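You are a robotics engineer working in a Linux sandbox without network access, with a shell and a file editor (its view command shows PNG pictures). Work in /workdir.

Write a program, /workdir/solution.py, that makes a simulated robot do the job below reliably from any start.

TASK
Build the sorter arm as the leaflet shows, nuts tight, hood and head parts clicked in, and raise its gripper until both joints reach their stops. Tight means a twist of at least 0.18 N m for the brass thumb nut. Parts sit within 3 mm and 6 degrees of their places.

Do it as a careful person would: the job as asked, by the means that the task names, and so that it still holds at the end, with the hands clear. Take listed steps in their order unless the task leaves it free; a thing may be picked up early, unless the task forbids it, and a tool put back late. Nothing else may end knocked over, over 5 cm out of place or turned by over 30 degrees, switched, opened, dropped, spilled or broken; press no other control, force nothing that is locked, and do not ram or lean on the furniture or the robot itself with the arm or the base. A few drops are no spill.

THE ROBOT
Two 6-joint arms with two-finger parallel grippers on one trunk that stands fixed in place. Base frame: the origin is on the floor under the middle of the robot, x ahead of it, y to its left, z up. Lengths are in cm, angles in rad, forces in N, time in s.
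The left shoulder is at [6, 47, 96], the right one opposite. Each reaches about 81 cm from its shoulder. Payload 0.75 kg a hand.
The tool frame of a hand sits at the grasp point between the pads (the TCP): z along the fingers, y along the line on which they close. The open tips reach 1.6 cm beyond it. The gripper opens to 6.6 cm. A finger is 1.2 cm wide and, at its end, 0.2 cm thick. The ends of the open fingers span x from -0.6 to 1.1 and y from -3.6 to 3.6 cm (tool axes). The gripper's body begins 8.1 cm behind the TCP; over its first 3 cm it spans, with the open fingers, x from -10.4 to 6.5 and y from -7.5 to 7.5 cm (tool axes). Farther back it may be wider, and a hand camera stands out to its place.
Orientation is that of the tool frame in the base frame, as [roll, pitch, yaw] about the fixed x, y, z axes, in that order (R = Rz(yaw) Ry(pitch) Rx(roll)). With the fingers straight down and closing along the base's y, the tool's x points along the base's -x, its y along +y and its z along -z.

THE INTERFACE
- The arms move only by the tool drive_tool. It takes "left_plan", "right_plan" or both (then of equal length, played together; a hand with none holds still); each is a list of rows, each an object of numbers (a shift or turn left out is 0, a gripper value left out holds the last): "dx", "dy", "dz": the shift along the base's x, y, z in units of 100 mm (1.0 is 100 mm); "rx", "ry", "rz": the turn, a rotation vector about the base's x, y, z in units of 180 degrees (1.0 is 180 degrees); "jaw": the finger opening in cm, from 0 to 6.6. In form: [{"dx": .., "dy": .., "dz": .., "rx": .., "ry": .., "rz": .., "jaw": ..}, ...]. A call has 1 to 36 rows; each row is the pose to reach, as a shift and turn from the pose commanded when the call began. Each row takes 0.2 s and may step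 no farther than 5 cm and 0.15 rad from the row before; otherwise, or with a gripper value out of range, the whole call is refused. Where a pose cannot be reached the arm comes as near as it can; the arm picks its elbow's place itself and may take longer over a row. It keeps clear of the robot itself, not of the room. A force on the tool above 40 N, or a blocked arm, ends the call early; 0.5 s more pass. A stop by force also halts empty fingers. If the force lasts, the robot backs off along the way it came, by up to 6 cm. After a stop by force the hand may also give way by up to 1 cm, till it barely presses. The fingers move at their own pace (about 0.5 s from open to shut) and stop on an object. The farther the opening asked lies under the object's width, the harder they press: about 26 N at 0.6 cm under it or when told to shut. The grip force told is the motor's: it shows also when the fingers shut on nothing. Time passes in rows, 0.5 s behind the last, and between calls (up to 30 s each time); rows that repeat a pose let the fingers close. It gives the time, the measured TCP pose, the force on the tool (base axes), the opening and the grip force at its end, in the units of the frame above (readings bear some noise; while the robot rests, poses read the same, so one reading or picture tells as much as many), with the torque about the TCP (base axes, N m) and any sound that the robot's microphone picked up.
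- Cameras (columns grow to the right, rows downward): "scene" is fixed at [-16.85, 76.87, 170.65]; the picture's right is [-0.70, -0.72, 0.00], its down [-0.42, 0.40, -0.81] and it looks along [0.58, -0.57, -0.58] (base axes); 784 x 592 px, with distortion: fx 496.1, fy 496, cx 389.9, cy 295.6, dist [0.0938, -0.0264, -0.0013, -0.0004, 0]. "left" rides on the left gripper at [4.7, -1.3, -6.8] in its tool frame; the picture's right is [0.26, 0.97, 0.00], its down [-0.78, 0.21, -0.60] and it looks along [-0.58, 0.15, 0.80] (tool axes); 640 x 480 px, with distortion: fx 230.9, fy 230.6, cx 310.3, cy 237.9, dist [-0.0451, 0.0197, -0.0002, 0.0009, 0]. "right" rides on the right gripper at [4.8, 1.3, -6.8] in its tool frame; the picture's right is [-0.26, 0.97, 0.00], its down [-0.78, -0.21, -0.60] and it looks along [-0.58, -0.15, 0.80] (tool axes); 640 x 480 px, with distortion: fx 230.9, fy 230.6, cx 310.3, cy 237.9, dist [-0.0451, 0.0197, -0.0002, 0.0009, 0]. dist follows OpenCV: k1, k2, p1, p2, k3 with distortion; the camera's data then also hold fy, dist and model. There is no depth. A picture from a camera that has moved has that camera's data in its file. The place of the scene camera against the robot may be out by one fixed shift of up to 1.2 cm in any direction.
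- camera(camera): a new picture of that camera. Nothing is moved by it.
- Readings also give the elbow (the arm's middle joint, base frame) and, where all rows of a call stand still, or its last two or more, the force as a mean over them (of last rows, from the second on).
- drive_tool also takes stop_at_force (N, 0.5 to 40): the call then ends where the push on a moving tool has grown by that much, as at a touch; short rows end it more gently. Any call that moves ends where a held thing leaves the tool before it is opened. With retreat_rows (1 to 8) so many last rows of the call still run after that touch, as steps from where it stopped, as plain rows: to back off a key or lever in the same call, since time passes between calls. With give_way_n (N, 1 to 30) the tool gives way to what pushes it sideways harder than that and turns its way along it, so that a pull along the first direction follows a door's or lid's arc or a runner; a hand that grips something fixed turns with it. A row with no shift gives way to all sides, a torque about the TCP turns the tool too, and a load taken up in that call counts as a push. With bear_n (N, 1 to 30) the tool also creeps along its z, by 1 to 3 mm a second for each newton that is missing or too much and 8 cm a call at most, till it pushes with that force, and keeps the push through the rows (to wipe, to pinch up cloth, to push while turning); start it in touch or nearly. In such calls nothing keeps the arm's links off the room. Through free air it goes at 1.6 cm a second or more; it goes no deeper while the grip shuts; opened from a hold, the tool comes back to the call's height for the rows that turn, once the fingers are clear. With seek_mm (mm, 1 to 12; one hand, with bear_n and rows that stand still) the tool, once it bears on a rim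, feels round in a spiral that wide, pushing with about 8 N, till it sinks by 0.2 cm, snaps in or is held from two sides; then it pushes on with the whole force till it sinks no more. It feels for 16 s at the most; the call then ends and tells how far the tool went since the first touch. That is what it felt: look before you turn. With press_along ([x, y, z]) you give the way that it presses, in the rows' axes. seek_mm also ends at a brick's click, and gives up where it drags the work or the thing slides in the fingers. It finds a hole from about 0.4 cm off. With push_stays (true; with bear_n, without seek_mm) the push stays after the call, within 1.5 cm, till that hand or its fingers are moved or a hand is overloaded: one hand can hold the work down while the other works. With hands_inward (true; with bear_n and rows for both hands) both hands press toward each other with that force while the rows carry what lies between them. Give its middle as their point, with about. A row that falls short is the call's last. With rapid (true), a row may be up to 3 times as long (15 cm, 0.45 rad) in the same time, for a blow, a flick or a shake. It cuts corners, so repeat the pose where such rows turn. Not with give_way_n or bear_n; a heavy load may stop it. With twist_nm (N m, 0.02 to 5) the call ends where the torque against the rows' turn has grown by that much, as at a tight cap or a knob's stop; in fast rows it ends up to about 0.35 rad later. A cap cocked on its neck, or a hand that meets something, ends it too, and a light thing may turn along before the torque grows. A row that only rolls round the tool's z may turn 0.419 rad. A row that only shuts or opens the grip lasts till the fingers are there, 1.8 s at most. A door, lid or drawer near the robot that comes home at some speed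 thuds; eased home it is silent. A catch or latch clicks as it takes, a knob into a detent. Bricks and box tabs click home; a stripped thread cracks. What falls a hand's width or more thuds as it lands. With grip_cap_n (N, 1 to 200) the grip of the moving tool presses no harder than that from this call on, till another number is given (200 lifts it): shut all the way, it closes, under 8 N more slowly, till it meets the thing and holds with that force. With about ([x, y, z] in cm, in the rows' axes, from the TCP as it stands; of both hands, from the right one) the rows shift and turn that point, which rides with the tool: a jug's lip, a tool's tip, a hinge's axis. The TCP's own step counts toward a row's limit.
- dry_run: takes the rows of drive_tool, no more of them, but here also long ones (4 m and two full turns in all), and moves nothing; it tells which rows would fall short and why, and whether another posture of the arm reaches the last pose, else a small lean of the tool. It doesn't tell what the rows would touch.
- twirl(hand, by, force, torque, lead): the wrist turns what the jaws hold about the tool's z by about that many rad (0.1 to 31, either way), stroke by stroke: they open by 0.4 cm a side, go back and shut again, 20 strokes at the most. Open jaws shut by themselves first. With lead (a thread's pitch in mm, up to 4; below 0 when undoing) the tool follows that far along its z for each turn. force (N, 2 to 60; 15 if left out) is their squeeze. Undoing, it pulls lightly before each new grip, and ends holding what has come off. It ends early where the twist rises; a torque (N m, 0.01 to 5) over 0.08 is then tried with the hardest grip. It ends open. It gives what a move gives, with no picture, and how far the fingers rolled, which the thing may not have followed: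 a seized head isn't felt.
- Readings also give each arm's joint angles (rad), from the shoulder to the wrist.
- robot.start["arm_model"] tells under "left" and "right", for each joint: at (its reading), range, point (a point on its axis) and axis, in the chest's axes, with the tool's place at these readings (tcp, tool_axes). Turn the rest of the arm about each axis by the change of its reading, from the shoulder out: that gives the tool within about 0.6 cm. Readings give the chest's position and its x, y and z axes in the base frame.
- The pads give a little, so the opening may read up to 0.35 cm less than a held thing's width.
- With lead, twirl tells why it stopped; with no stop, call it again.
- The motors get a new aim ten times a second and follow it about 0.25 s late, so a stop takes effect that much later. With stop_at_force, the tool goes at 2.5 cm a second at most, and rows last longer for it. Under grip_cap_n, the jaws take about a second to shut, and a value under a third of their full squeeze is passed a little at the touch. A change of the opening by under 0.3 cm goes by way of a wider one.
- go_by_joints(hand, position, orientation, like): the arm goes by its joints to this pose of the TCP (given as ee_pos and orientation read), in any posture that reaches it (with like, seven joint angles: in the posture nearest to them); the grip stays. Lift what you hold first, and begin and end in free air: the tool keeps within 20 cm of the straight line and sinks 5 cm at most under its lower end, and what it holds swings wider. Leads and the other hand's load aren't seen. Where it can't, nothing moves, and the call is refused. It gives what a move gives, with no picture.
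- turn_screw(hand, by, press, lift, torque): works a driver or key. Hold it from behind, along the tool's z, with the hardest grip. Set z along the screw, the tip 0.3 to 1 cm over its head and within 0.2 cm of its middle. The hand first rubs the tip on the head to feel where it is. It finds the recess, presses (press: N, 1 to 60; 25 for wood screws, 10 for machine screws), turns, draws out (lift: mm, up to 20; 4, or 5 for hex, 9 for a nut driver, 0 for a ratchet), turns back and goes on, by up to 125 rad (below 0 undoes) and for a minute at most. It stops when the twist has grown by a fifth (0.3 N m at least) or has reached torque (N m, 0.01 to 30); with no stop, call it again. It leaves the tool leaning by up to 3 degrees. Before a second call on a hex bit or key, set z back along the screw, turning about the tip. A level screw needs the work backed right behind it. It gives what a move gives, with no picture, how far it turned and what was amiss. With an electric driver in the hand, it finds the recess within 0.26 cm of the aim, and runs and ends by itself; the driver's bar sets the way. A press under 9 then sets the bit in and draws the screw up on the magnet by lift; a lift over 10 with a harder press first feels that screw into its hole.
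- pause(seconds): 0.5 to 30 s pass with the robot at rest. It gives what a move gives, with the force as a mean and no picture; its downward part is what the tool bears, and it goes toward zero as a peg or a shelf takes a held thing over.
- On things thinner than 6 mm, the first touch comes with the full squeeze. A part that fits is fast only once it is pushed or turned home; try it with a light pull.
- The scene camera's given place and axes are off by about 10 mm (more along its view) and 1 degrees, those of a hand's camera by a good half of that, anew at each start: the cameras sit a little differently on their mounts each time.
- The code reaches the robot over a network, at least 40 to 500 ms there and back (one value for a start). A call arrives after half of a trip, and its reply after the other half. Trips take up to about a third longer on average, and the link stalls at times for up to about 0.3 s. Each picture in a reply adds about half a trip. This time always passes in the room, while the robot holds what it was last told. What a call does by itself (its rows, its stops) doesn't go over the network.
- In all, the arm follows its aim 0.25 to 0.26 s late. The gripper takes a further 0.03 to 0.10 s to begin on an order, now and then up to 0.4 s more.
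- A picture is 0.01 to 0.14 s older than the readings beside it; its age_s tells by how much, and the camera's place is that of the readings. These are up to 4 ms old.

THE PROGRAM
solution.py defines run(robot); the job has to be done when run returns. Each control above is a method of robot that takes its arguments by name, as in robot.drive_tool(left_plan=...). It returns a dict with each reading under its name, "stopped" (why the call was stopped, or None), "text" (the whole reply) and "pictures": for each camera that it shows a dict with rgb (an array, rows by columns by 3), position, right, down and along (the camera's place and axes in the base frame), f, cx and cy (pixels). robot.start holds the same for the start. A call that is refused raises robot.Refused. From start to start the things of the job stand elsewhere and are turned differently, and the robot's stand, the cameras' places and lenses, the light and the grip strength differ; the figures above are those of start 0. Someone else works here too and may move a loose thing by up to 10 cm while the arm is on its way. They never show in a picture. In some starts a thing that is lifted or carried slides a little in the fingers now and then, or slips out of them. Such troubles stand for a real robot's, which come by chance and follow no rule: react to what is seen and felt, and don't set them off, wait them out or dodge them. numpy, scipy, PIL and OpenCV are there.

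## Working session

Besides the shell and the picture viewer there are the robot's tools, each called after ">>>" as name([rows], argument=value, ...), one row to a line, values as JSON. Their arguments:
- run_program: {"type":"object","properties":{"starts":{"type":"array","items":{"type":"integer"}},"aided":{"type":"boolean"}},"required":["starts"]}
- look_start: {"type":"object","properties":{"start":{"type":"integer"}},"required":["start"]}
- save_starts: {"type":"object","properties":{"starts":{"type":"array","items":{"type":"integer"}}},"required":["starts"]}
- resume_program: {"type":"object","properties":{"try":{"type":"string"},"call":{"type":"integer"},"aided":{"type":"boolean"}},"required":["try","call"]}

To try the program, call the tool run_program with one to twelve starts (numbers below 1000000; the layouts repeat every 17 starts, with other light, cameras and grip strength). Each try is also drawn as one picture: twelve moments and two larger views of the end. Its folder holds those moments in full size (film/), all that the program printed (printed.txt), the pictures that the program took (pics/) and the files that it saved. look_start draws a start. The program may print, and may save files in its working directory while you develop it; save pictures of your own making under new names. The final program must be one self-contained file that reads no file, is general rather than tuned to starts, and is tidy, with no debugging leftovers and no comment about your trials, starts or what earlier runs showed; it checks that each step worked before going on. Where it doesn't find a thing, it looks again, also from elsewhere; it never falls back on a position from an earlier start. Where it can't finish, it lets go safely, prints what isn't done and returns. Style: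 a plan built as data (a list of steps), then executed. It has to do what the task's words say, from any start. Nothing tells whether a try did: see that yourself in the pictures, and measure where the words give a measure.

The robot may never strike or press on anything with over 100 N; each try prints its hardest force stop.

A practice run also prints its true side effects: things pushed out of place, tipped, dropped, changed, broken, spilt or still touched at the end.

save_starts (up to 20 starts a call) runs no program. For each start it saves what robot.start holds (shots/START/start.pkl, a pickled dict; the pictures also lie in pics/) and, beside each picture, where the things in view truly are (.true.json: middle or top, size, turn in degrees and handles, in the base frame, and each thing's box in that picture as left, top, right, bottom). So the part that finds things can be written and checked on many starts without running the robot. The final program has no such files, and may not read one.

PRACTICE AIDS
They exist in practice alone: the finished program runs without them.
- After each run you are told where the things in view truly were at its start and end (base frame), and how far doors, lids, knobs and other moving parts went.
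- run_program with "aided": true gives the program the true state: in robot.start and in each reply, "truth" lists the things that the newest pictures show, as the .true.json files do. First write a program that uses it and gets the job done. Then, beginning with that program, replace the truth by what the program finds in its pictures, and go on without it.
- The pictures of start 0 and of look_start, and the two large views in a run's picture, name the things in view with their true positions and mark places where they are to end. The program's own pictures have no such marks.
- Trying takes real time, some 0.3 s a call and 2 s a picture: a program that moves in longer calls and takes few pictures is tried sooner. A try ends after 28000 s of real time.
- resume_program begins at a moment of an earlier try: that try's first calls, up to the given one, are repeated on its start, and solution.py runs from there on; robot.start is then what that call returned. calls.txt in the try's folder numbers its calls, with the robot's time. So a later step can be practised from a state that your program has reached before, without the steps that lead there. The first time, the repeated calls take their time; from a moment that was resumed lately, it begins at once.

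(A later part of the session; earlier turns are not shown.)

```bash
cd /workdir && sed -n 1,330p src/h_skills.py
```

```text
# ---------------------------------------------------------------- skills

# Poses to look from: (ahead, aside, heading, lean), for the base from the robot and for the parts from the base.
LOOKOUTS = ((26, 20, 0, 15), (22, 10, 0, 22), (33, 28, -25, 8), (30, 14, 0, 3))
SURVEYS = (((-11, 26, 0, 12), (-1, 44, -90, 0), (-11, 47, 0, 12), (-1, 24, 90, 0)),
           ((-16, 36, 0, 15), (-3, 56, -70, 0), (-5, 32, 0, 0), (-8, 38, 70, 0)),
           ((-18, 22, 0, 10), (-8, 36, -110, 0), (-16, 58, 0, 10), (3, 46, 30, 10)))
CLOSE_VIEWS = sorted(itertools.product((9, 12, 15, 19, 24), (0, 15, 30)), key=lambda view: view[0] + view[1] / 7)
OFFSETS = 0.04 * np.array([(x, y, 0) for x in range(-7, 8) for y in range(-7, 8)])
PICK_TOLERANCE = np.array([0.2, 0.3, 0.2, 0.06, 0.06, 0.08])
# Twists as read at the wrist, which adds about 0.03 N m of its own friction.
LIGHT_GRIP, SNUG, TIGHT, WELL_TIGHT = 10, 0.1, 0.225, 0.265


def stance(arm, place, heading, lean):
    """A pose to look from, as near to that place as the arm reaches."""
    tool = pose(place, rot_z(heading * DEG) @ rot_y(-lean * DEG) @ DOWN)
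    for _ in range(60):
        if arm.angles_for(tool) is not None and arm.chain.stretch(tool) < 59:
            return tool
        tool = shifted(tool, unit((arm.chain.shoulder - tool[:3, 3]) * (1, 1, 0)))
    raise Trouble(f'the {arm.side} arm has no pose to look from')


def squared(grasp, in_hand):
    """The part's pose in the hand once the fingers have centred it and turned it square."""
    frame = pose(axes=rot(np.cross(in_hand[:3, :3] @ grasp.tool[:3, 1], (0, 1, 0)))) @ in_hand
    return shifted(frame, (0, -apply(frame, grasp.tool[:3, 3])[1], 0))


def likeliest_offset(misses):
    """Where a guide most likely lies from its expected place, if a part didn't go in at these offsets."""
    def bell(middle, spread):
        return np.exp(-0.5 * ((OFFSETS[:, :2] - middle) ** 2).sum(1) / spread ** 2)
    return OFFSETS[np.prod([bell(0, 0.15)] + [1 - 0.7 * bell(miss, 0.08) for miss in misses], axis=0).argmax()]


def sits(step, seat):
    """Whether a part with that step from its seat is in it."""
    return norm(step[:2]) < 0.3 + 0.7 * seat.threaded and step[2] < 0.45 + seat.entry * seat.threaded and norm(step[3:]) < 6 * DEG


def off_nut(arm, goal):
    return apply(arm.tool, NUT_HOLD) - apply(goal, NUT_HOLD)


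def nearest_turn(kind, frame, like):
    return min(turns_of(kind, frame), key=lambda turn: norm(difference(turn, like)[3:]))


class Worker(Bench):
    def __init__(self, robot):
        super().__init__(robot)
        self.views, self.attempt, self.patience = [], 0, 0
        self.origin = self.lost_at = self.choice = None
        self.base_known = self.base_hidden = self.pushed = False

    # -- getting about

    def move(self, arm, tool, jaw=None):
        angles = arm.angles_for(tool)
        if angles is None:
            raise Trouble(f'the {arm.side} arm does not reach')
        stopped = arm.follow(Room(self, arm.held).way(arm, angles) if self.base_known else [angles], jaw=jaw)
        if stopped:
            raise Trouble(stopped)

    def park(self, arm):
        home = stance(arm, (26, 40 * arm.sign, 106), 0, 0)
        if norm(difference(arm.tool, home)[:3]) > 6:
            self.move(arm, home)

    def travel(self, arm, tool, jaw=None):
        self.park(self.arms[arm is self.arms[0]])
        self.move(arm, tool, jaw)

    # -- finding things

    def lookout(self, arm, ahead, aside, heading, lean):
        return stance(arm, (ahead, aside * arm.sign + 3, 105), heading * arm.sign, lean)

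    def find_base(self):
        """Learns how each camera sits on its hand, and where the base stands."""
        for place in LOOKOUTS:
            for arm in self.arms:
                self.move(arm, self.lookout(arm, *place), WIDE_OPEN)
            self.views = [self.look(arm, wide=True) for arm in self.arms]
            for view in self.views:
                view.arm.mount = inv(fit_mount(view).frame)
                if self.base_known and self.sight_base(view) or self.search_base(view):
                    self.base_known = True
            if self.base_known:
                return
        raise Trouble('the base is not to be seen')

    def can_look_from(self, arm, tool):
        return Room(self, arm.held).spare(arm, arm.angles_for(tool)) > 1.5

    def find_base_again(self):
        for place, arm in itertools.product(LOOKOUTS, self.arms):
            if not arm.held and self.can_look_from(arm, self.lookout(arm, *place)):
                self.travel(arm, self.lookout(arm, *place), WIDE_OPEN)
                view = self.look(arm)
                fit = self.fit_base(view)
                if self.sight_base(view) if fit and fit.score > 0.55 else self.search_base(view):
                    return
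        raise Trouble('the base is not to be seen')

    def sweep(self, arm, places):
        """Looks over the desk on that arm's side of the base."""
        views = []
        for ahead, aside, heading, lean in places:
            x, y = self.base.frame[:2, 3]
            self.move(arm, stance(arm, (x + ahead, y + aside * arm.sign, 100), heading * arm.sign, lean), WIDE_OPEN)
            views.append(self.look(arm, wide=True))
            self.sight_base(views[-1])
        return views

    def survey(self):
        for places in SURVEYS[:2]:
            if self.missing():
                self.views += [view for arm in self.arms for view in self.sweep(arm, places)]
                self.take_stock(self.views)
                note('stock', len(self.parts), *[p.kind.name for p in self.parts if check_truth(self, p) > 1.5])  # dev

    def search_seat(self, seat):
        """Looks whether a part that was lost lies in its seat."""
        kind = KINDS[seat.kind]
        for landing in landings(self, Room(self), seat, self.arms, grasps_of(kind))[:1]:
            arm, part = landing.arm, Thing(kind.solid, self.base.frame @ seat.frame, kind)
            self.parts.append(part)
            self.travel(arm, raised(part.frame @ landing.cant @ landing.grasp.tool, seat.entry + HOVER), landing.grasp.wide)
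            view = self.look(arm)
            self.sight_base(view)
            fit = self.sight_part(view, part, 1.2)
            note(' in seat?', fit and fit.merit, self.offset_of(part, seat), true_error(self, part, seat.frame))  # dev
            if not fit or fit.merit < 0.45:
                self.parts.remove(part)
            elif sits(self.offset_of(part, seat), seat):
                self.register(part, seat)

    def look_round(self, place):
        """Close views of a place on the desk or the base, from up to three sides."""
        views, middle = [], np.r_[place[:2], self.desk + 2]
        arms = sorted(self.arms, key=lambda arm: abs(norm(arm.chain.shoulder - middle) - 45))
        for turn in (0, -75, 75):
            for (distance, lean), arm in itertools.product(CLOSE_VIEWS, arms):
                heading = math.atan2(*(middle - arm.chain.shoulder)[1::-1])
                tool = pose(middle, rot_z(heading) @ rot_y(-lean * DEG) @ rot_z(turn * DEG) @ DOWN) @ pose((0, 0, -distance))
                if arm.angles_for(tool) is not None and arm.chain.stretch(tool) < 59 and self.can_look_from(arm, raised(tool, -1)):
                    self.travel(arm, tool, WIDE_OPEN)
                    views.append(self.look(arm))
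                    self.sight_base(views[-1])
                    break
        return views

    def search(self, seat):
        """Looks for a missing part, first where it was lost. What turns up in a wide view is looked at again from close by."""
        kind, lost_at, self.lost_at = KINDS[seat.kind], self.lost_at, None
        if lost_at is not None and norm((lost_at - apply(self.base.frame, seat.place))[:2]) < 6:
            self.search_seat(seat)
        if lost_at is not None and kind in self.missing():
            self.take_stock(self.look_round(lost_at), astray=True, least=0.5)
        arms = self.arms[::-1] if lost_at is not None and lost_at[1] < self.base.frame[1, 3] else self.arms
        views = {arm: [] for arm in arms}
        for places, arm in itertools.product(SURVEYS, arms):
            if kind in self.missing():
                self.park(self.arms[arm is self.arms[0]])
                views[arm] += self.sweep(arm, places)
                self.parts = [part for part in self.parts if part.seat or self.weigh(views[arm], part.kind, part.frame, [self.base])[0] > 0.25]
                count = len(self.parts)
                self.take_stock(views[arm], astray=True)
                for part in self.parts[count:]:
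                    close = self.look_round(part.frame[:3, 3])
                    self.parts.remove(part)
                    self.take_stock(views[arm] + close, astray=True)
                note('stock', len(self.parts), *[p.kind.name for p in self.parts if check_truth(self, p) > 1.5])  # dev
        if not self.loose(kind) and not self.part_in(seat):
            raise Trouble(f'the {kind.name} is not to be seen')

    def lose(self, part, trouble):
        self.parts.remove(part)
        self.lost_at = part.frame[:3, 3]
        self.renew_landmarks()
        raise Trouble(f'the {part.kind.name} {trouble}')

    def close_look(self, arm, part, slack):
        view = self.look(arm)
        fit = self.sight_part(view, part, slack)
        if not fit:
            self.mistakes.append((part.kind, lie_of(part.kind, part.frame)[0], part.frame[:3, 3]))
            self.lose(part, 'is not where it was')
        return view, fit

    # -- taking and placing

    def pick(self, part, leg):
        arm, grasp = leg.arm, leg.grasp
        part.frame, self.choice = leg.frame, (arm, grasp.tool[:3, 1])
        self.travel(arm, raised(part.frame @ grasp.tool, PICK_HOVER), grasp.wide)
        self.close_look(arm, part, 1.2)
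        if tilt_of(inv(leg.frame) @ part.frame) > 10 * DEG and part.surprises < 2:
            part.surprises += 1
            raise Trouble(f'the {part.kind.name} lies tilted')
        arm.glide(raised(part.frame @ grasp.tool, PICK_HOVER - 1.5), raised(part.frame @ grasp.tool, 1.8))
        view, fit = self.close_look(arm, part, 0.4)
        self.check_turn(view, part, fit)
        for _ in range(3):
            goal = part.frame @ grasp.tool
            arm.settle(raised(goal, 1.5), 0.12, 2)
            arm.glide(goal, free=False)
            view, fit = self.close_look(arm, part, 0.25)
            error = difference(inv(part.frame @ grasp.tool) @ arm.tool, np.eye(4))
            note(' at', fit.merit, error)  # dev
            if (np.abs(error) < PICK_TOLERANCE).all():
                break
            if error[2] < -0.4 and abs(error[1]) < 0.35:
                arm.rise(0.6)
                arm.grip(grasp.width + 0.5)
        self.check_turn(view, part, fit)
        if (np.abs(error) > (2 + 0.5 * self.attempt) * PICK_TOLERANCE).any():
            self.snags.append(goal)
            raise Trouble(f'the fingers do not get round the {part.kind.name}')
        arm.grip(0.0)
        if not -0.45 < arm.gap - grasp.width < grasp.play:
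            note(' gap', arm.gap - grasp.width)  # dev
            arm.grip(grasp.wide)
            raise Trouble(f'the fingers did not close on the {part.kind.name}')
        arm.hold(part, grasp, squared(grasp, inv(arm.tool) @ part.frame))
        self.origin, self.patience = part.frame, len(self.setbacks) + 2
        arm.rise(PICK_HOVER)
        self.check_hold(arm)
        fit = self.sight_held(self.look(arm))
        note(' held', fit.merit, fit.step, arm.gap - grasp.width)  # dev

    def check_hold(self, arm):
        part = arm.held
        if part and arm.gap < arm.grasp.width - 0.7:
            part.frame, arm.held = arm.tool @ arm.in_hand, None
            self.lose(part, 'slipped out of the fingers')

    def sight_work(self, arm, target, touching=False):
        """Looks at the base and the held part; gives the part's step from its target in the base's frame."""
        self.check_hold(arm)
        view = self.look(arm)
        base = self.fit_base(view) if touching else self.sight_base(view)
        if not (base or touching or self.base_hidden):
            self.base_hidden = True
            raise Trouble('the base is not where it was')
        held = self.sight_held(view)
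        frame = view.eye @ base.frame if touching and base and base.score > 0.45 else self.base.frame
        error = difference(inv(frame) @ arm.held.frame, target)
        note('  touch' if touching else '  see', base and base.score, held.merit, error, true_error(self, arm.held, target), f'F{arm.force[2]:.0f}')  # dev
        return error

    def tool_for(self, arm, target, height=0.0):
        return raised(self.base.frame @ target @ inv(arm.in_hand), height)

    def align(self, arm, target, height):
        for _ in range(3):
            arm.settle(self.tool_for(arm, target, height))
            before = self.tool_for(arm, target)
            self.sight_work(arm, target)
            if norm(difference(self.tool_for(arm, target), before) * (1, 1, 0.5, 6, 6, 6)) < 0.12:
                break

    def lower(self, arm, target, entry, sunk, play=0.7, snaps=False):
        """Brings the held part down to within play of its target and less than sunk above it, through guides that
        begin at entry. One that should snap in, and doesn't under a light push, is set in anew a few times."""
        self.travel(arm, self.tool_for(arm, target, entry + HOVER))
        self.sight_work(arm, target)
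        clicks, misses = self.clicks, []
        for _ in range(7):
            aim = shifted(target, likeliest_offset(misses) * min(1.0, play / 0.4))
            self.align(arm, aim, entry + 0.6)
            arm.touch_down(self.tool_for(arm, aim, entry - 0.4), entry + 0.6)
            error = self.sight_work(arm, target, touching=True)
            inside = error[2] < sunk and norm(error[:2]) < play
            if inside and snaps:
                self.push_home(arm, self.tool_for(arm, target), clicks + 1, 13 + 4 * len(misses))
            if self.clicks > clicks or inside and (not snaps or len(misses) > 3):
                return
            misses.append(error[:2])
            arm.relax()
            if self.clicks > clicks:
                return
        raise Trouble(f'the {arm.held.kind.name} does not go into its place')

    def let_go(self, arm):
        arm.relax()
        arm.held.frame = arm.tool @ arm.in_hand
        arm.grip(max(arm.gap, arm.grasp.width) + 0.6)
        arm.held = None
        if arm.rise(3.0):
            arm.rise(2.0)

    def set_down(self, arm, frame):
        """Sets the held part down in about that pose."""
        goal = frame @ inv(arm.in_hand)
        self.travel(arm, raised(goal, 2.0))
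        self.check_hold(arm)
        arm.touch_down(raised(goal, 0.2), 1.2)
        self.let_go(arm)

    def is_filled(self, seat):
        """Whether a part sits there, once any missing part of that kind has been looked for."""
        if not self.part_in(seat) and KINDS[seat.kind] in self.missing():
            self.search(seat)
        return self.part_in(seat) is not None

    def landings_for(self, arm, seat):
        """The ways into the seat with the part held as it is; with eased margins only if there are none without."""
        grasp = replace(arm.grasp, tool=inv(arm.in_hand))
        return next(filter(None, (landings(self, Room(self, arm.held, ease), seat, [arm], [grasp]) for ease in (0, 0.12, 0.25))), [])

    def fetch(self, seat):
        """Gets a part for the seat into a hand that can put it there, if need be by way of a rest on the base."""
        kind = KINDS[seat.kind]
        for arm in self.arms:
            if arm.held:
                if arm.grasp in grasps_of(kind) and self.landings_for(arm, seat) and len(self.setbacks) < self.patience:
                    return self.landings_for(arm, seat)[0]
                self.set_down(arm, self.origin)
        parts = self.loose(kind)
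        for _ in range(5):
            legs = [(plan_leg(self, part, seat), part) for part in parts]
            leg, part = best_of([(leg.cost, leg, part) for leg, part in legs], f'no hand can take the {kind.name}')
            note(seat.kind, leg.arm.side, describe(leg.grasp), leg.cost, 'relay' * (leg.rest is not None))  # dev
```

```bash
cd /workdir && sed -n 331,700p src/h_skills.py; cat src/i_main.py
```

```text
            self.pick(part, leg)
            if leg.rest is not None and clearance(part.solid, leg.rest, [Thing(self.landmarks, self.base.frame)]) > 0.3:
                self.set_down(leg.arm, leg.rest)
            elif leg.rest is not None:
                self.lower(leg.arm, inv(self.base.frame) @ leg.rest, 0.5, 0.3)
                self.let_go(leg.arm)
            elif self.landings_for(leg.arm, seat):
                return self.landings_for(leg.arm, seat)[0]
            else:
                self.setbacks.append(self.choice)
                self.set_down(leg.arm, self.origin)
            parts = [part]
        raise Trouble(f'no hand can bring the {kind.name} to its place')

    def offset_of(self, part, seat):
        return difference(nearest_turn(part.kind, inv(self.base.frame) @ part.frame, seat.frame), seat.frame)

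    def inspect(self, arm, part, seat):
        """Looks at a part that is on the base; gives its step from the seat, or None if it isn't seen there."""
        view = self.look(arm)
        self.sight_base(view)
        fit = self.sight_part(view, part, 0.3)
        note(' done', fit and fit.merit, self.offset_of(part, seat), true_error(self, part, seat.frame))  # dev
        return fit and self.offset_of(part, seat)

    def register(self, part, seat):
        """Notes the part as being in its seat, where its guides leave it little play."""
        play = np.array([0.1, 0.1, 0, 0, 0, 0.02])
        step = np.clip(self.offset_of(part, seat), -play, play + (0, 0, seat.entry * seat.threaded, 0, 0, 0))
        part.frame, part.seat = self.base.frame @ nudged(seat.frame, step), seat
        self.renew_landmarks()

    def put(self, seat):
        if self.is_filled(seat):
            return
        landing = self.fetch(seat)
        arm, part = landing.arm, landing.arm.held
        mark('held')  # dev
        self.lower(arm, seat.frame @ landing.cant, seat.entry, seat.sunk, snaps=seat.clicks and not tilt_of(landing.cant))
        self.let_go(arm)
        part.frame = self.base.frame @ seat.frame
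        step = self.inspect(arm, part, seat)
        if step is None:
            self.lose(part, 'is not seen in its place')
        if not sits(step, seat):
            raise Trouble(f'the {seat.kind} does not sit in its place')
        self.register(part, seat)

    # -- fastening

    def push_home(self, arm, goal, clicks, force=28):
        """Pushes on beneath the goal, ever harder, till so many parts have clicked in."""
        for depth in np.arange(0.4, 3.3, 0.4):
            if self.clicks >= clicks or arm.force[2] > force or arm.glide(raised(goal, -depth), pace=0.6, free=False):
                break
            note('  push', depth, arm.force, difference(arm.tool, goal))  # dev

    def click(self, seat):
        """Presses on the part, and then on those before it, till each of them has been heard to click in.
        If that fails twice, the part is taken out and set in anew."""
        self.put(seat)
        parts = [part for part in self.parts if part.seat and part.seat.clicks]
        for part in sorted(parts, key=lambda part: norm(np.subtract(part.seat.place, seat.place))):
            if self.clicks < len(parts):
                arm, goal = plan_press(self, part)
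                self.choice = arm, goal[:3, 1]
                note('press', part.kind.name, arm.side, tilt_of(goal @ pose(axes=DOWN)) / DEG)  # dev
                self.travel(arm, raised(goal, 2.5), 0.0)
                self.sight_base(self.look(arm))
                arm, goal = plan_press(self, part)
                arm.settle(raised(goal, 0.8), 0.15)
                self.push_home(arm, raised(goal, 0.2), self.clicks + 1)
                arm.glide(raised(goal, 2.5))
        if self.clicks < len(parts):
            if self.attempt % 2:
                self.part_in(seat).seat = None
                self.renew_landmarks()
            raise Trouble(f'the {seat.kind} does not click in')

    def tips_above(self, arm, seat):
        """How far the fingers keep above the strap under a nut."""
        return apply(inv(self.base.frame @ seat.frame) @ arm.tool, fingers(2.5).corners)[:, 2].min()

    def start_nut(self, seat):
        """Sets a nut on its stud and turns it, pressing lightly, till it withstands a light pull."""
        if self.is_filled(seat):
            return
        arm = self.fetch(seat).arm
        nut, top = arm.held, raised(seat.frame, seat.entry - 0.1)
        mark('held')  # dev
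        self.lower(arm, top, 0.1, 0.25, 0.19)
        say(self, arm, 'on', seat)  # dev
        while arm.rolled < STROKE - 0.3 and self.tips_above(arm, seat) > 0.25:
            stopped = arm.roll(min(STROKE / 4, STROKE - arm.rolled), twist_nm=0.15)
            say(self, arm, 'first', seat)  # dev
            if stopped:
                break
        self.check_hold(arm)
        arm.hold(nut, arm.grasp, inv(arm.tool) @ self.base.frame @ top)
        self.sight_work(arm, top, touching=True)
        arm.relax()
        say(self, arm, 'relaxed', seat)  # dev
        arm.follow([arm.aloft(raised(arm.tool, 0.6))], 0.6, free=False)
        say(self, arm, 'pulled', seat)  # dev
        step = self.sight_work(arm, top, touching=True)
        if norm(step[:2]) > 0.25 or step[2] > 0.2:
            raise Trouble('the nut does not take the thread')
        self.let_go(arm)
        nut.frame = self.base.frame @ top
        self.register(nut, seat)

    def nut_height(self, arm, nut):
        frame, seat = inv(self.base.frame) @ nut.frame, nut.seat
        step = self.inspect(arm, nut, seat)
        if step is None or norm(step[:2]) > 0.5:
            nut.frame, nut.surprises = self.base.frame @ frame, nut.surprises + 1
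            if nut.surprises > 3:
                self.lose(nut, 'is not on its stud')
            raise Trouble('the nut is not seen on its stud')
        self.register(nut, seat)
        return step[2]

    def tighten(self, seat):
        """Runs the nut down in strokes with a light grip, then draws it tight with a hard one."""
        self.start_nut(seat)
        nut = self.part_in(seat)
        arm, axes, stroke = plan_spin(self, nut)
        self.stud = seat  # dev
        note('spin', arm.side, tilt_of(pose(axes=axes @ DOWN)) / DEG, stroke)  # dev

        def poise():
            return spin_pose(self.base.frame @ seat.frame, axes, self.offset_of(nut, seat)[2])

        self.travel(arm, raised(poise(), 2.0), NUT_OPEN)
        resists, wanted = False, WELL_TIGHT
        for _ in range(int(25 / stroke) + 12):
            height, goal = self.nut_height(arm, nut), poise()
            self.surround(arm, goal)
            if resists and height < 0.3:
                twist = self.draw_tight(arm, goal, wanted)
                if twist > wanted:
                    self.release_nut(arm, goal)
                    arm.rise(3.0)
                    return
                resists = twist > SNUG
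                wanted = max(TIGHT, wanted - 0.01 * (twist > TIGHT - 0.04))
            else:
                resists = self.run_down(arm, goal, stroke)
            self.release_nut(arm, goal)
            arm.roll(-stroke - arm.rolled)
        raise Trouble('the nut does not get tight')

    def surround(self, arm, goal):
        """Brings the open fingers round the nut and lets the arm rest there."""
        for _ in range(4):
            offset = off_nut(arm, goal)
            if norm(offset[:2]) < 0.18 and -0.25 < offset[2] < 0.18:
                break
            arm.settle(goal, 0.1)
            arm.relax(arm.aim)

    def has_nut(self, arm, goal):
        return arm.gap > 2.3 and norm(off_nut(arm, goal) * (1, 1, 0.8)) < 0.35

    def run_down(self, arm, goal, stroke):
        """Makes one stroke with a light grip; tells whether the nut resists."""
        arm.grip(0.0, LIGHT_GRIP)
        say(self, arm, 'shut', self.stud)  # dev
        while self.has_nut(arm, goal) and arm.rolled < 0.8 * stroke:
            stopped = arm.roll(min(STROKE / 2, stroke - arm.rolled), twist_nm=SNUG)
            say(self, arm, 'roll', self.stud)  # dev
            if stopped or arm.twist > SNUG:
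                return True
        return False

    def draw_tight(self, arm, goal, wanted):
        """Turns on in small steps with the hardest grip, till the nut withstands the wanted twist or the fingers slip.
        Gives the highest twist that lasted over three readings."""
        arm.grip(0.0)
        twists, best = [0.0, 0.0], 0.0
        while best <= wanted and len(twists) < 22 and self.has_nut(arm, goal) and not arm.roll(0.03, rest=4):
            note('  tight', f'{arm.angles[5]:.3f} lag {arm.angles[5] - arm.aim[5]:.3f} tw {arm.twist:.3f}', arm.gap, arm.force, off_nut(arm, goal) * 10)  # dev
            twists.append(arm.twist)
            best = max(best, np.mean(twists[-3:]))
            if arm.twist < best - 0.12 or len(twists) > 10 and best < 0.7 * SNUG:
                break
        arm.relax()
        return best

    def release_nut(self, arm, goal):
        """Opens the fingers; if they have strayed from the nut, they get above it."""
        if arm.gap < 2.0:
            arm.rise(1.8)
        arm.grip(NUT_OPEN)
        if norm(off_nut(arm, goal)[:2]) > 0.35 and off_nut(arm, goal)[2] < 1.0:
            arm.rise(1.8)

    # -- raising

    def push_to_stops(self, arm, axes):
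        """Pushes on beyond the end of the lift till the hand gets no farther, and no harder than the base stays put."""
        normal = (self.base.frame @ lifted(1)[1])[:3, 2]
        end, stalls = hook(self.base.frame, axes, np.ones(2), HOOK_BEARING), 0
        for distance in np.arange(0.3, 2.8, 0.3):
            before = arm.tool
            stopped = arm.glide(hook(self.base.frame, axes, np.ones(2), HOOK_BEARING - distance), pace=0.6, free=False)
            gain, beyond = (normal @ difference(arm.tool, reference)[:3] for reference in (before, end))
            stalls = stalls + 1 if gain < 0.1 else 0
            self.look(arm)  # dev
            note(' over', distance, arm.force, gain, beyond, joints_now())  # dev
            if stopped or beyond > 0.7 or beyond > -0.5 and (stalls > 2 or stalls and norm(arm.force) > 13):
                break

    def lift_arm(self):
        """Hooks a finger under the head and lifts it till the stops hold it back."""
        arm, axes = plan_lift(self)
        self.choice = arm, axes[:, 2]
        note('lift', arm.side, axes[:, 2], axes[2, 1])  # dev

        def tool(shares, sink=HOOK_CLEAR):
            return hook(self.base.frame, axes, shares, sink)

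        for backing in (BACKED_OFF, pose((0, 0, -4))):
            self.travel(arm, tool(self.shares) @ backing, WIDE_OPEN)
            view = self.look(arm)
            self.sight_base(view)
            if self.sight_head(view) < 0.4 and self.pushed:
                return
        mark('side')  # dev
        arm.settle(tool(self.shares) @ backing, 0.2, 2)
        if arm.glide(tool(self.shares)):
            raise Trouble('the finger does not get under the head')
        self.look(arm)  # dev
        note(' under', arm.force, difference(arm.tool, tool(self.shares)), joints_now())  # dev
        self.pushed = not arm.glide(*(tool(shares, HOOK_BEARING) for shares in lift_path(self.shares, 8)), pace=1.0, free=False)
        if self.pushed:
            self.push_to_stops(arm, axes)
            self.move_joints(np.ones(2))
        else:
            self.sight_head(self.look(arm))
        arm.relax()
        arm.glide(tool(self.shares), tool(self.shares) @ BACKED_OFF)
        view = self.look(arm)
        self.sight_base(view)
        if not self.pushed or self.sight_head(view) > 0.5:
            raise Trouble('the head is not seen at the top')

    # -- after trouble

    def recover(self):
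        """Notes what was tried, and makes sure of what the hands hold and of where the base is."""
        if self.choice:
            self.setbacks.append(self.choice)
        self.choice = None if not any(arm.held for arm in self.arms) else self.choice
        for arm in self.arms:
            self.check_hold(arm)
        if self.base_known:
            self.calibration.loosen_base(0.15)
            fits = (self.sight_base(self.look(arm)) for arm in self.arms)
            if not any(fit and fit.score > 0.55 and fit.found > 60 for fit in fits):
                self.find_base_again()

    def stand_clear(self):
        for arm in self.arms:
            if arm.held and self.attempt < 4:
                self.set_down(arm, self.origin)
            elif arm.held:
                arm.touch_down(arm.tool, arm.tool[2, 3] - self.desk)
                self.let_go(arm)
        for arm in self.arms:
            self.park(arm)


# ---------------------------------------------------------------- the job

@dataclass(frozen=True)
class Step:
    goal: str
    skill: object
    seat: Seat = None


PLAN = [
    Step('base found', Worker.find_base),
    Step('parts found', Worker.survey),
    Step('turret servo in its pocket', Worker.put, TURRET_POCKET),
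    Step('battery in its bay', Worker.put, BATTERY_BAY),
    *(Step(f'large servo {k} in its cradle', Worker.put, seat) for k, seat in enumerate(CRADLES, 1)),
    *(Step(f'strap {k} on its posts', Worker.put, seat) for k, seat in enumerate(STRAP_POSTS, 1)),
    *(Step(f'thumb nut {k} {goal}', skill, seat) for k, seat in enumerate(STUDS, 1)
      for goal, skill in (('on its stud', Worker.start_nut), ('tight', Worker.tighten))),
    Step('servo board on its pins', Worker.put, BOARD_PINS),
    *(Step(f'{seat.kind} {goal}', skill, seat) for seat in (HOOD_PAD, *HEAD_POCKETS)
      for goal, skill in (('in its place', Worker.put), ('clicked in', Worker.click))),
    Step('arm raised to its stops', Worker.lift_arm),
    Step('hands clear', Worker.stand_clear),
]
ATTEMPTS = 8


def carry_out(worker, step):
    worker.setbacks, worker.choice, worker.base_hidden = [], None, False
    for attempt in range(ATTEMPTS):
        worker.attempt = attempt
        try:
            if attempt:
                worker.recover()
            step.skill(worker, *[step.seat] if step.seat else [])
            return True
        except (Trouble, worker.robot.Refused) as trouble:
            print(f'{step.goal}: {trouble}')
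            note('TROUBLE', step.goal, trouble)  # dev
            mark('trouble')  # dev
    return False


def run(robot):
    worker = Worker(robot)
    for number, step in enumerate(PLAN):
        if not carry_out(worker, step):
            carry_out(worker, PLAN[-1])
            print('Not done:', ', '.join(step.goal for step in PLAN[number:-1]) or step.goal)
            return
    print('The sorter arm is built and raised.')
```

```bash
cd /workdir && cat dev/mis.py && grep -n "" runs/032_start23/notes.txt | sed -n 1,400p | cut -c1-260 | awk 'NR>=60' | head -150
```

```text
def _lay(w, part, old, new, rng, drop=0.0):
    kind, room = part.kind, Room(w, part)
    grasps = turning_grasps(kind, new, old)
    rests = desk_poses(room, part, new); best = (math.inf,)
    for arm, grasp in itertools.product(w.arms, grasps):
        cost, turn = pick_cost(room, arm, kind, part.frame, grasp)
        if cost < math.inf and cost < best[0]:
            for _, rest in rests:
                c2, t2 = pick_cost(room, arm, kind, rest, grasp)
                best = min(best, (cost + c2 + grasp.cost + rng.uniform(0, 0.5), Leg(0, arm, grasp, turn, t2)), key=lambda e: e[0])
    if best[0] == math.inf: return False
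    leg = best[1]; note('LAY', kind.name, new, leg.arm.side, leg.grasp.lean, leg.grasp.width)
    w.pick(part, leg); w.set_down(leg.arm, leg.rest)
    w.look(leg.arm); note('LAID', _truth(kind.name, part.frame[:3, 3]))
    return True

def _forget(w, part):
    w.parts.remove(part); w.lost_at = part.frame[:3, 3] + (2, -1, 0)

def topple(w, seat):
    rng = np.random.default_rng(int(w.robot.start['left_ee_pos'][0] * 100) + len(seat.kind))
    kind = KINDS[seat.kind]
    if w.is_filled(seat) or w.attempt > 1: return
    part = w.loose(kind)[0]
    if kind.folds > 1:
        if _lay(w, part, UPRIGHT, kind.postures[1], rng):
            _lay(w, part, kind.postures[1], kind.postures[2], rng)
    else:
        for k in rng.permutation(4):
            if _lay(w, part, UPRIGHT, kind.postures[1 + k], rng): break
    _forget(w, part)

def only_fetch(w, seat):
    w.is_filled(seat)
    part = next(p for p in w.loose(KINDS[seat.kind]) if p.astray)
    others = [p for p in w.loose(part.kind) if p is not part]
    loose = w.loose; w.loose = lambda kind: [p for p in loose(kind) if p not in others]
    try: arm = w.fetch(seat).arm
    finally: del w.loose
    w.look(arm); note('FETCHED', _truth(part.kind.name, part.frame[:3, 3]))
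    w.set_down(arm, w.origin)

def drop_on_base(w, seat):
    if w.attempt > 1: return
    rng = np.random.default_rng(int(w.robot.start['left_ee_pos'][0] * 100) + len(seat.kind))
    w.is_filled(seat); arm = w.fetch(seat).arm; part = arm.held; room = Room(w, part)
    for _ in range(300):
        frame = w.base.frame @ pose((rng.uniform(-4, 16), rng.uniform(-7, 7), rng.uniform(3.5, 6)), rot_z(rng.uniform(0, 6.3)))
        if clearance(part.solid, frame, room.things) > 0.8 and room.cost(arm, frame @ inv(arm.in_hand), arm.grasp.wide, 3, 0.5) < 2: break
    w.travel(arm, frame @ inv(arm.in_hand)); arm.grip(arm.grasp.wide); arm.held = None; part.frame = frame
    w.look(arm); note('DROPPED', _truth(part.kind.name, frame[:3, 3]), (inv(w.base.frame) @ frame)[:3, 3])
    _forget(w, part)

def run(robot):
    execute(robot, PLAN[:2] + [Step('topple', topple, TURRET_POCKET), PLAN[2], Step('drop', drop_on_base, BATTERY_BAY), PLAN[3],
                               Step('topple', topple, STUDS[0]), Step('nut', only_fetch, STUDS[0]),
                               Step('topple', topple, HEAD_POCKETS[0]), Step('ws', Worker.put, HEAD_POCKETS[0]),
                               Step('topple', topple, HEAD_POCKETS[1]), Step('wc', Worker.put, HEAD_POCKETS[1])])
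60:178   see 0.75 1.00 [0.2 0.0 14.5|0.1 -0.1 -0.1] T[0.4 0.2 15.0|t0 0.0] F0
61:182   touch 0.67 0.95 [-0.6 0.3 0.6|-0.1 0.3 0.0] T[-0.6 0.0 1.0|t0 0.0] F8
62:186  done 1.00 [0.1 -0.5 -0.9|-0.1 -0.3 -0.2] T[0.4 0.0 0.0|t0 0.0]
63:186 MARK 6 step
64:186 MARK 7 step
65:193  found thumb nut 0.82 Posture(heading=0.0, tilt=0.0, pinches=()) [36.51 43.83 76.73]
66:193 thumb nut left -0/0 0.11 
67:197  turn 0.96 0.68 46.88 28.95
68:200  at 0.87 [-0.0 -0.0 0.2|0.0 -0.0 0.0]
69:200  turn 0.87 0.65 49.54 30.33
70:203  held 0.85 [0.2 0.1 1.0|-0.0 0.0 0.1] -0.10
71:204 FETCHED {'name': 'brass thumb nut', 'centre': [36.3, 43.5, 80.1], 'size': [2.6, 2.6, 1.4], 'yaw': 148.0, 'tilt': 1, 'foot_top_z': [79.4, 80.8]}
72:210 MARK 8 step
73:210 LAY wrist servo Posture(heading=270, tilt=81, pinches=((1.5, (0, 0, 1.4), 0.2),)) right 40 1.50
74:215  turn 0.84 0.71 59.14 48.69
75:217  at 0.82 [0.4 -0.4 0.6|0.0 0.5 0.2]
76:217  turn 0.82 0.67 61.07 38.62
77:220  held 0.70 [-0.1 -0.2 0.1|0.0 -0.1 0.1] -0.13
78:227 LAID {'name': 'wrist servo', 'centre': [33.1, -14.6, 77.1], 'size': [1.5, 3.6, 3.2], 'yaw': 30.0, 'tilt': 81, 'foot_top_z': [75.1, 79.1]}
79:227 MARK 9 step
80:233  found wrist servo 0.72 Posture(heading=270, tilt=81, pinches=((1.5, (0, 0, 1.4), 0.2),)) [34.39 -15.34 76.74]
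81:233 wrist servo left 90/40 5.73 relay
82:238  turn 0.87 0.53 48.69 15.27
83:240  at 0.91 [-2.5 1.0 0.5|-0.2 -0.3 -0.3]
84:243  at 0.92 [-0.2 1.0 0.5|-0.3 0.0 -0.3]
85:243  turn 0.92 0.58 62.95 22.41
86:246  held 0.96 [0.3 0.1 0.4|0.0 -0.0 -0.2] -0.11
87:248   see 0.70 0.94 [1.3 -1.2 20.2|-0.3 -0.4 -0.1] T[1.5 -0.5 20.0|t1 -0.0] F1
88:252   see 0.68 0.90 [-0.5 -0.1 11.6|-0.1 -0.1 0.2] T[-0.5 0.5 11.0|t0 -0.0] F1
89:255   touch 0.71 0.87 [0.7 1.1 0.6|-0.0 -0.2 -0.1] T[1.5 1.5 0.0|t0 -0.0] F4
90:258 wrist servo left 90/40 1.97 
91:262  turn 0.95 0.63 51.89 22.38
92:265  at 0.93 [-0.7 0.4 0.7|0.2 -0.2 -0.1]
93:265  turn 0.93 0.62 61.66 25.78
94:268  held 0.98 [0.4 0.1 0.1|0.0 -0.0 -0.3] -0.15
95:268 MARK 9 held
96:270   see 0.84 0.91 [0.6 -0.4 21.6|-0.1 -0.1 -0.2] T[1.0 0.0 21.0|t0 0.0] F2
97:272   see 0.91 0.93 [0.3 0.4 12.4|-0.1 0.1 -0.2] T[1.0 1.0 12.0|t0 0.0] F1
98:275    !  heard=snap
99:276   touch 0.90 0.90 [-0.2 -0.1 0.6|0.1 -0.0 -0.2] T[-1.0 0.0 0.0|t0 0.0] F9
100:280  done 0.86 [-0.1 -0.3 0.6|-0.1 -0.1 -0.1] T[-1.0 0.0 0.0|t0 0.0]
101:280 MARK 10 step
102:280 LAY wrist camera Posture(heading=0, tilt=90, pinches=((2.56, (0, 0, 2.2), 0.2),)) right 50 2.56
103:285  turn 0.85 0.84 69.33 52.96
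104:288  at 0.82 [0.3 -0.8 -0.0|-0.1 0.1 -0.1]
105:288  turn 0.82 0.81 63.30 46.76
106:291  held 0.77 [-1.6 0.0 1.8|0.5 -3.9 -0.0] -0.10
107:298 LAID {'name': 'wrist camera', 'centre': [37.4, -43.7, 75.9], 'size': [1.9, 2.6, 4.4], 'yaw': 120.0, 'tilt': 90, 'foot_top_z': [75.0, 76.9]}
108:298 MARK 11 step
109:304  found wrist camera 0.78 Posture(heading=180, tilt=80, pinches=((2.56, (0, 0, 2.2), 0.2),)) [38.39 -43.38 75.55]
110:304 wrist camera right -180/-50 5.03 relay
111:308  turn 0.93 0.77 54.90 49.36
112:310  at 0.87 [0.5 0.5 0.2|0.2 -0.1 -0.5]
113:310  turn 0.87 0.74 58.19 53.80
114:313  held 0.83 [0.4 0.1 -0.4|-0.1 0.0 1.0] -0.07
115:316   see 0.69 0.61 [-3.1 -2.7 20.0|-0.5 -0.1 0.4] T[-3.6 -8.0 20.9|t169 -179.0] F1
116:320   see 0.66 0.72 [1.5 -1.1 9.3|-0.4 -0.4 -0.1] T[1.4 -7.0 9.9|t170 -179.0] F0
117:323   touch 0.65 0.68 [1.5 -1.7 1.2|-0.4 -1.3 -0.0] T[0.4 -5.0 0.9|t170 -179.0] F5
118:326 wrist camera right 180/6 1.26 
119:330  turn 0.78 0.64 25.46 19.29
120:333  at 0.73 [0.1 0.8 -0.7|-0.0 0.1 0.6]
121:333  turn 0.73 0.62 26.90 21.71
122:336  held 0.58 [-0.1 0.1 0.5|0.0 -0.1 -0.2] -0.07
123:336 MARK 11 held
124:338   see 0.82 0.66 [1.9 0.3 23.8|-0.2 0.2 -1.1] T[-5.1 1.0 23.0|t180 -180.0] F0
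125:340   see 0.84 0.68 [-0.1 0.5 13.7|-0.1 -0.0 0.5] T[-7.1 1.0 14.0|t180 -179.0] F2
126:343   touch 0.83 0.65 [-0.6 0.1 3.1|0.0 0.0 0.3] T[-7.1 0.0 3.0|t180 -180.0] F13
127:348   see 0.83 0.66 [-0.8 0.4 16.8|0.4 0.4 -0.4] T[-5.9 0.0 17.0|t179 -180.0] F1
128:350   touch 0.83 0.62 [0.2 0.0 3.2|-0.2 -0.4 0.1] T[-5.1 0.0 4.0|t180 -180.0] F5
129:351   push 0.40 [-3.10 -2.70 13.40] [0.4 0.5 3.4|-0.0 -0.0 0.0]
130:352   push 0.80 [-3.20 -4.90 17.20] [0.6 0.6 3.3|-0.0 -0.1 0.0]
131:355   see 0.84 0.72 [0.8 0.5 14.7|-0.1 -0.2 -0.7] T[-4.5 1.2 15.0|t180 -180.0] F1
132:358   touch 0.83 0.57 [-0.3 0.0 2.9|-0.0 -0.2 0.3] T[-6.1 0.0 3.0|t180 -180.0] F10
133:359   push 0.40 [-6.40 -6.90 9.30] [0.4 0.4 3.3|0.2 0.1 0.0]
134:360   push 0.80 [-6.00 -7.20 17.50] [0.5 0.3 3.1|0.4 0.0 -0.0]
135:361   push 1.20 [-6.10 -7.70 21.00] [0.6 0.3 2.9|0.5 -0.1 -0.0]
136:362   push 1.60 [-5.60 -8.10 24.30] [0.7 0.6 2.8|0.8 -0.3 -0.0]
137:367   see 0.84 0.63 [1.6 -0.5 10.7|-1.1 -1.6 -0.3] T[-4.9 0.2 11.0|t178 -180.0] F1
138:369   see 0.87 0.73 [0.0 -0.5 10.9|-0.1 0.1 -0.3] T[-5.9 0.2 11.0|t180 -180.0] F1
139:372   touch 0.82 0.57 [0.1 -0.5 2.3|-0.0 0.1 -0.5] T[-6.1 0.0 4.0|t180 -180.0] F8
140:373   push 0.40 [-5.00 -5.60 6.00] [0.3 0.0 2.3|0.5 -0.1 -0.1]
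141:374   push 0.80 [-5.80 -7.20 12.60] [0.5 0.0 2.0|0.6 -0.1 -0.3]
142:375   push 1.20 [-4.40 -5.30 16.40] [0.6 0.0 2.0|0.6 -0.2 -0.4]
143:376   push 1.60 [-6.20 -7.00 20.30] [0.7 0.2 1.9|0.7 -0.2 -0.4]
144:377   push 2.00 [-6.90 -8.70 22.60] [0.9 0.9 1.7|1.0 -0.3 -0.4]
145:378   push 2.40 [-4.40 -4.90 25.10] [0.8 4.0 1.2|1.7 -0.8 0.1]
146:381   see 0.85 0.62 [4.9 -0.2 14.7|0.0 -10.9 -0.8] T[-5.3 -0.2 16.0|t168 -180.0] F0
147:385   see 0.76 0.59 [1.0 -0.2 13.2|0.0 0.1 0.1] T[-5.3 -0.2 16.0|t179 -180.0] F0
148:387   touch 0.77 0.58 [1.4 2.6 4.6|0.0 0.1 -0.1] T[-4.1 3.0 7.0|t179 -180.0] F4
149:391   see 0.74 0.60 [-0.6 0.1 13.7|-0.2 -0.2 0.2] T[-6.7 0.6 16.0|t179 -180.0] F1
150:395   touch 0.75 0.58 [-0.4 0.4 1.0|0.1 0.0 0.1] T[-6.1 1.0 4.0|t179 -180.0] F8
151:396   push 0.40 [-5.00 -5.70 4.50] [0.4 0.4 1.2|0.0 -0.0 0.0]
152:397   push 0.80 [-4.60 -5.90 14.50] [0.7 0.4 0.8|0.2 -0.3 -0.1]
153:398   push 1.20 [-6.00 -9.40 16.50] [0.6 0.2 0.8|0.7 -0.5 -0.3]
154:399   push 1.60 [-7.10 -10.40 21.00] [0.7 0.5 0.7|0.8 -0.5 -0.1]
155:400   push 2.00 [-7.70 -9.80 21.80] [0.8 1.8 0.7|1.2 -0.7 -0.1]
156:401   push 2.40 [-6.90 -9.50 20.40] [0.6 3.8 0.3|1.5 -1.0 0.2]
157:402    !  heard=pop
158:402   push 2.80 [-6.70 -8.70 24.00] [0.4 6.3 -0.6|2.0 -1.2 0.3]
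159:403   push 3.20 [-5.90 -7.50 25.10] [0.3 7.8 -1.0|2.3 -1.5 0.4]
160:407  done 0.63 [4.3 0.7 2.8|1.5 4.3 -0.1] T[-1.1 0.0 2.0|t167 -180.0]
161:407 TROUBLE wc the wrist camera does not sit in its place
162:407 MARK 11 trouble
163:408 wrist camera right -0/-10 0.94 
164:410 TROUBLE wc the wrist camera lies tilted
165:410 MARK 11 trouble
166:411 wrist camera right 180/10 1.46 
167:413 TROUBLE wc the wrist camera lies tilted
168:413 MARK 11 trouble
169:414 wrist camera right -0/-10 1.50 
170:418  turn 0.67 0.86 31.45 41.60
171:421  at 0.59 [-1.5 -0.8 -1.5|0.7 1.2 0.0]
172:421  turn 0.59 0.81 20.21 34.96
173:424  held 0.56 [0.4 0.1 0.4|-0.6 4.8 0.3] -0.07
174:424 MARK 11 held
175:426   see 0.68 0.62 [1.2 2.1 24.7|-0.2 0.6 -0.6] T[-5.1 3.0 24.0|t179 -180.0] F1
176:428   see 0.70 0.61 [-0.2 0.5 13.2|0.3 0.0 -0.1] T[-6.1 1.0 13.0|t178 -179.0] F1
177:430   touch 0.71 0.60 [-0.6 0.4 5.9|-0.1 0.2 0.2] T[-7.1 1.0 6.0|t178 -179.0] F5
178:434   see 0.67 0.61 [0.1 -0.3 12.4|-0.0 -0.1 0.1] T[-5.9 0.4 12.0|t178 -179.0] F-0
179:436   touch 0.70 0.59 [0.9 -0.0 4.5|-0.2 -0.2 0.1] T[-6.1 0.0 4.0|t178 -180.0] F3
180:441   see 0.68 0.61 [1.1 0.1 9.6|-0.3 -0.2 0.1] T[-5.7 0.2 9.0|t178 -180.0] F-0
181:443   touch 0.71 0.61 [-0.9 0.2 6.1|-0.3 0.2 -0.2] T[-7.1 1.0 6.0|t178 -180.0] F6
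182:446   see 0.68 0.61 [-0.4 0.5 14.9|0.1 0.0 0.0] T[-7.1 1.2 14.0|t178 -180.0] F1
183:449   touch 0.70 0.59 [0.6 0.0 4.0|0.1 -0.0 -0.2] T[-7.1 0.0 4.0|t178 -180.0] F10
184:452   see 0.70 0.64 [-1.0 0.0 11.9|0.2 0.5 0.0] T[-7.7 0.6 11.0|t179 -180.0] F1
185:456   touch 0.70 0.58 [-1.2 0.2 3.4|-0.2 0.5 -0.8] T[-7.1 1.0 4.0|t178 -180.0] F12
186:457   push 0.40 [-5.30 -5.00 9.40] [-0.1 0.6 3.0|0.3 -0.0 -0.4]
187:458   push 0.80 [-3.90 -5.10 16.10] [0.1 0.5 2.9|0.5 -0.0 -0.4]
188:459   push 1.20 [-5.50 -6.50 19.30] [0.0 0.3 2.8|0.6 -0.3 -0.6]
189:460   push 1.60 [-6.60 -9.50 20.70] [0.1 0.2 2.8|1.0 -0.3 -0.5]
190:461   push 2.00 [-7.80 -11.50 26.70] [0.4 0.7 2.7|1.2 -0.4 -0.5]
191:462   push 2.40 [-9.80 -12.40 29.20] [0.8 1.7 2.6|1.5 -0.6 -0.5]
192:466  done 0.45 [8.6 -0.2 0.3|-0.2 0.2 -0.4] T[-1.1 1.0 2.0|t166 -180.0]
193:466 TROUBLE wc the wrist camera does not sit in its place
194:466 MARK 11 trouble
195:467 wrist camera right -0/-10 2.25 
196:471  turn 0.69 0.87 32.17 45.00
197:471 TROUBLE wc it lies the other way round
198:471 MARK 11 trouble
199:472 wrist camera right 180/6 2.41 
200:476  turn 0.84 0.68 38.17 25.61
201:479  at 0.82 [-0.2 -0.3 -0.8|0.1 0.6 0.8]
202:479  turn 0.82 0.68 40.58 32.00
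203:482  held 0.90 [0.1 0.2 0.8|0.2 2.2 -0.8] -0.06
204:482 MARK 11 held
205:484   see 0.85 0.66 [0.6 0.2 24.9|-0.0 0.5 -0.8] T[0.9 0.0 23.0|t179 0.0] F0
206:488   see 0.87 0.81 [-0.5 0.3 17.2|0.3 0.1 0.4] T[-1.1 1.0 16.0|t179 1.0] F-0
207:490   touch 0.82 0.76 [-1.1 0.7 12.6|0.2 0.0 -0.0] T[-1.1 1.0 12.0|t179 0.0] F1
208:495   see 0.83 0.81 [-0.1 -0.4 12.6|-0.1 0.0 -0.3] T[-0.5 0.4 12.0|t179 0.0] F1
209:497   touch 0.80 0.67 [0.2 -0.3 3.6|-0.2 -0.5 -0.1] T[-0.1 0.0 4.0|t179 0.0] F6
```

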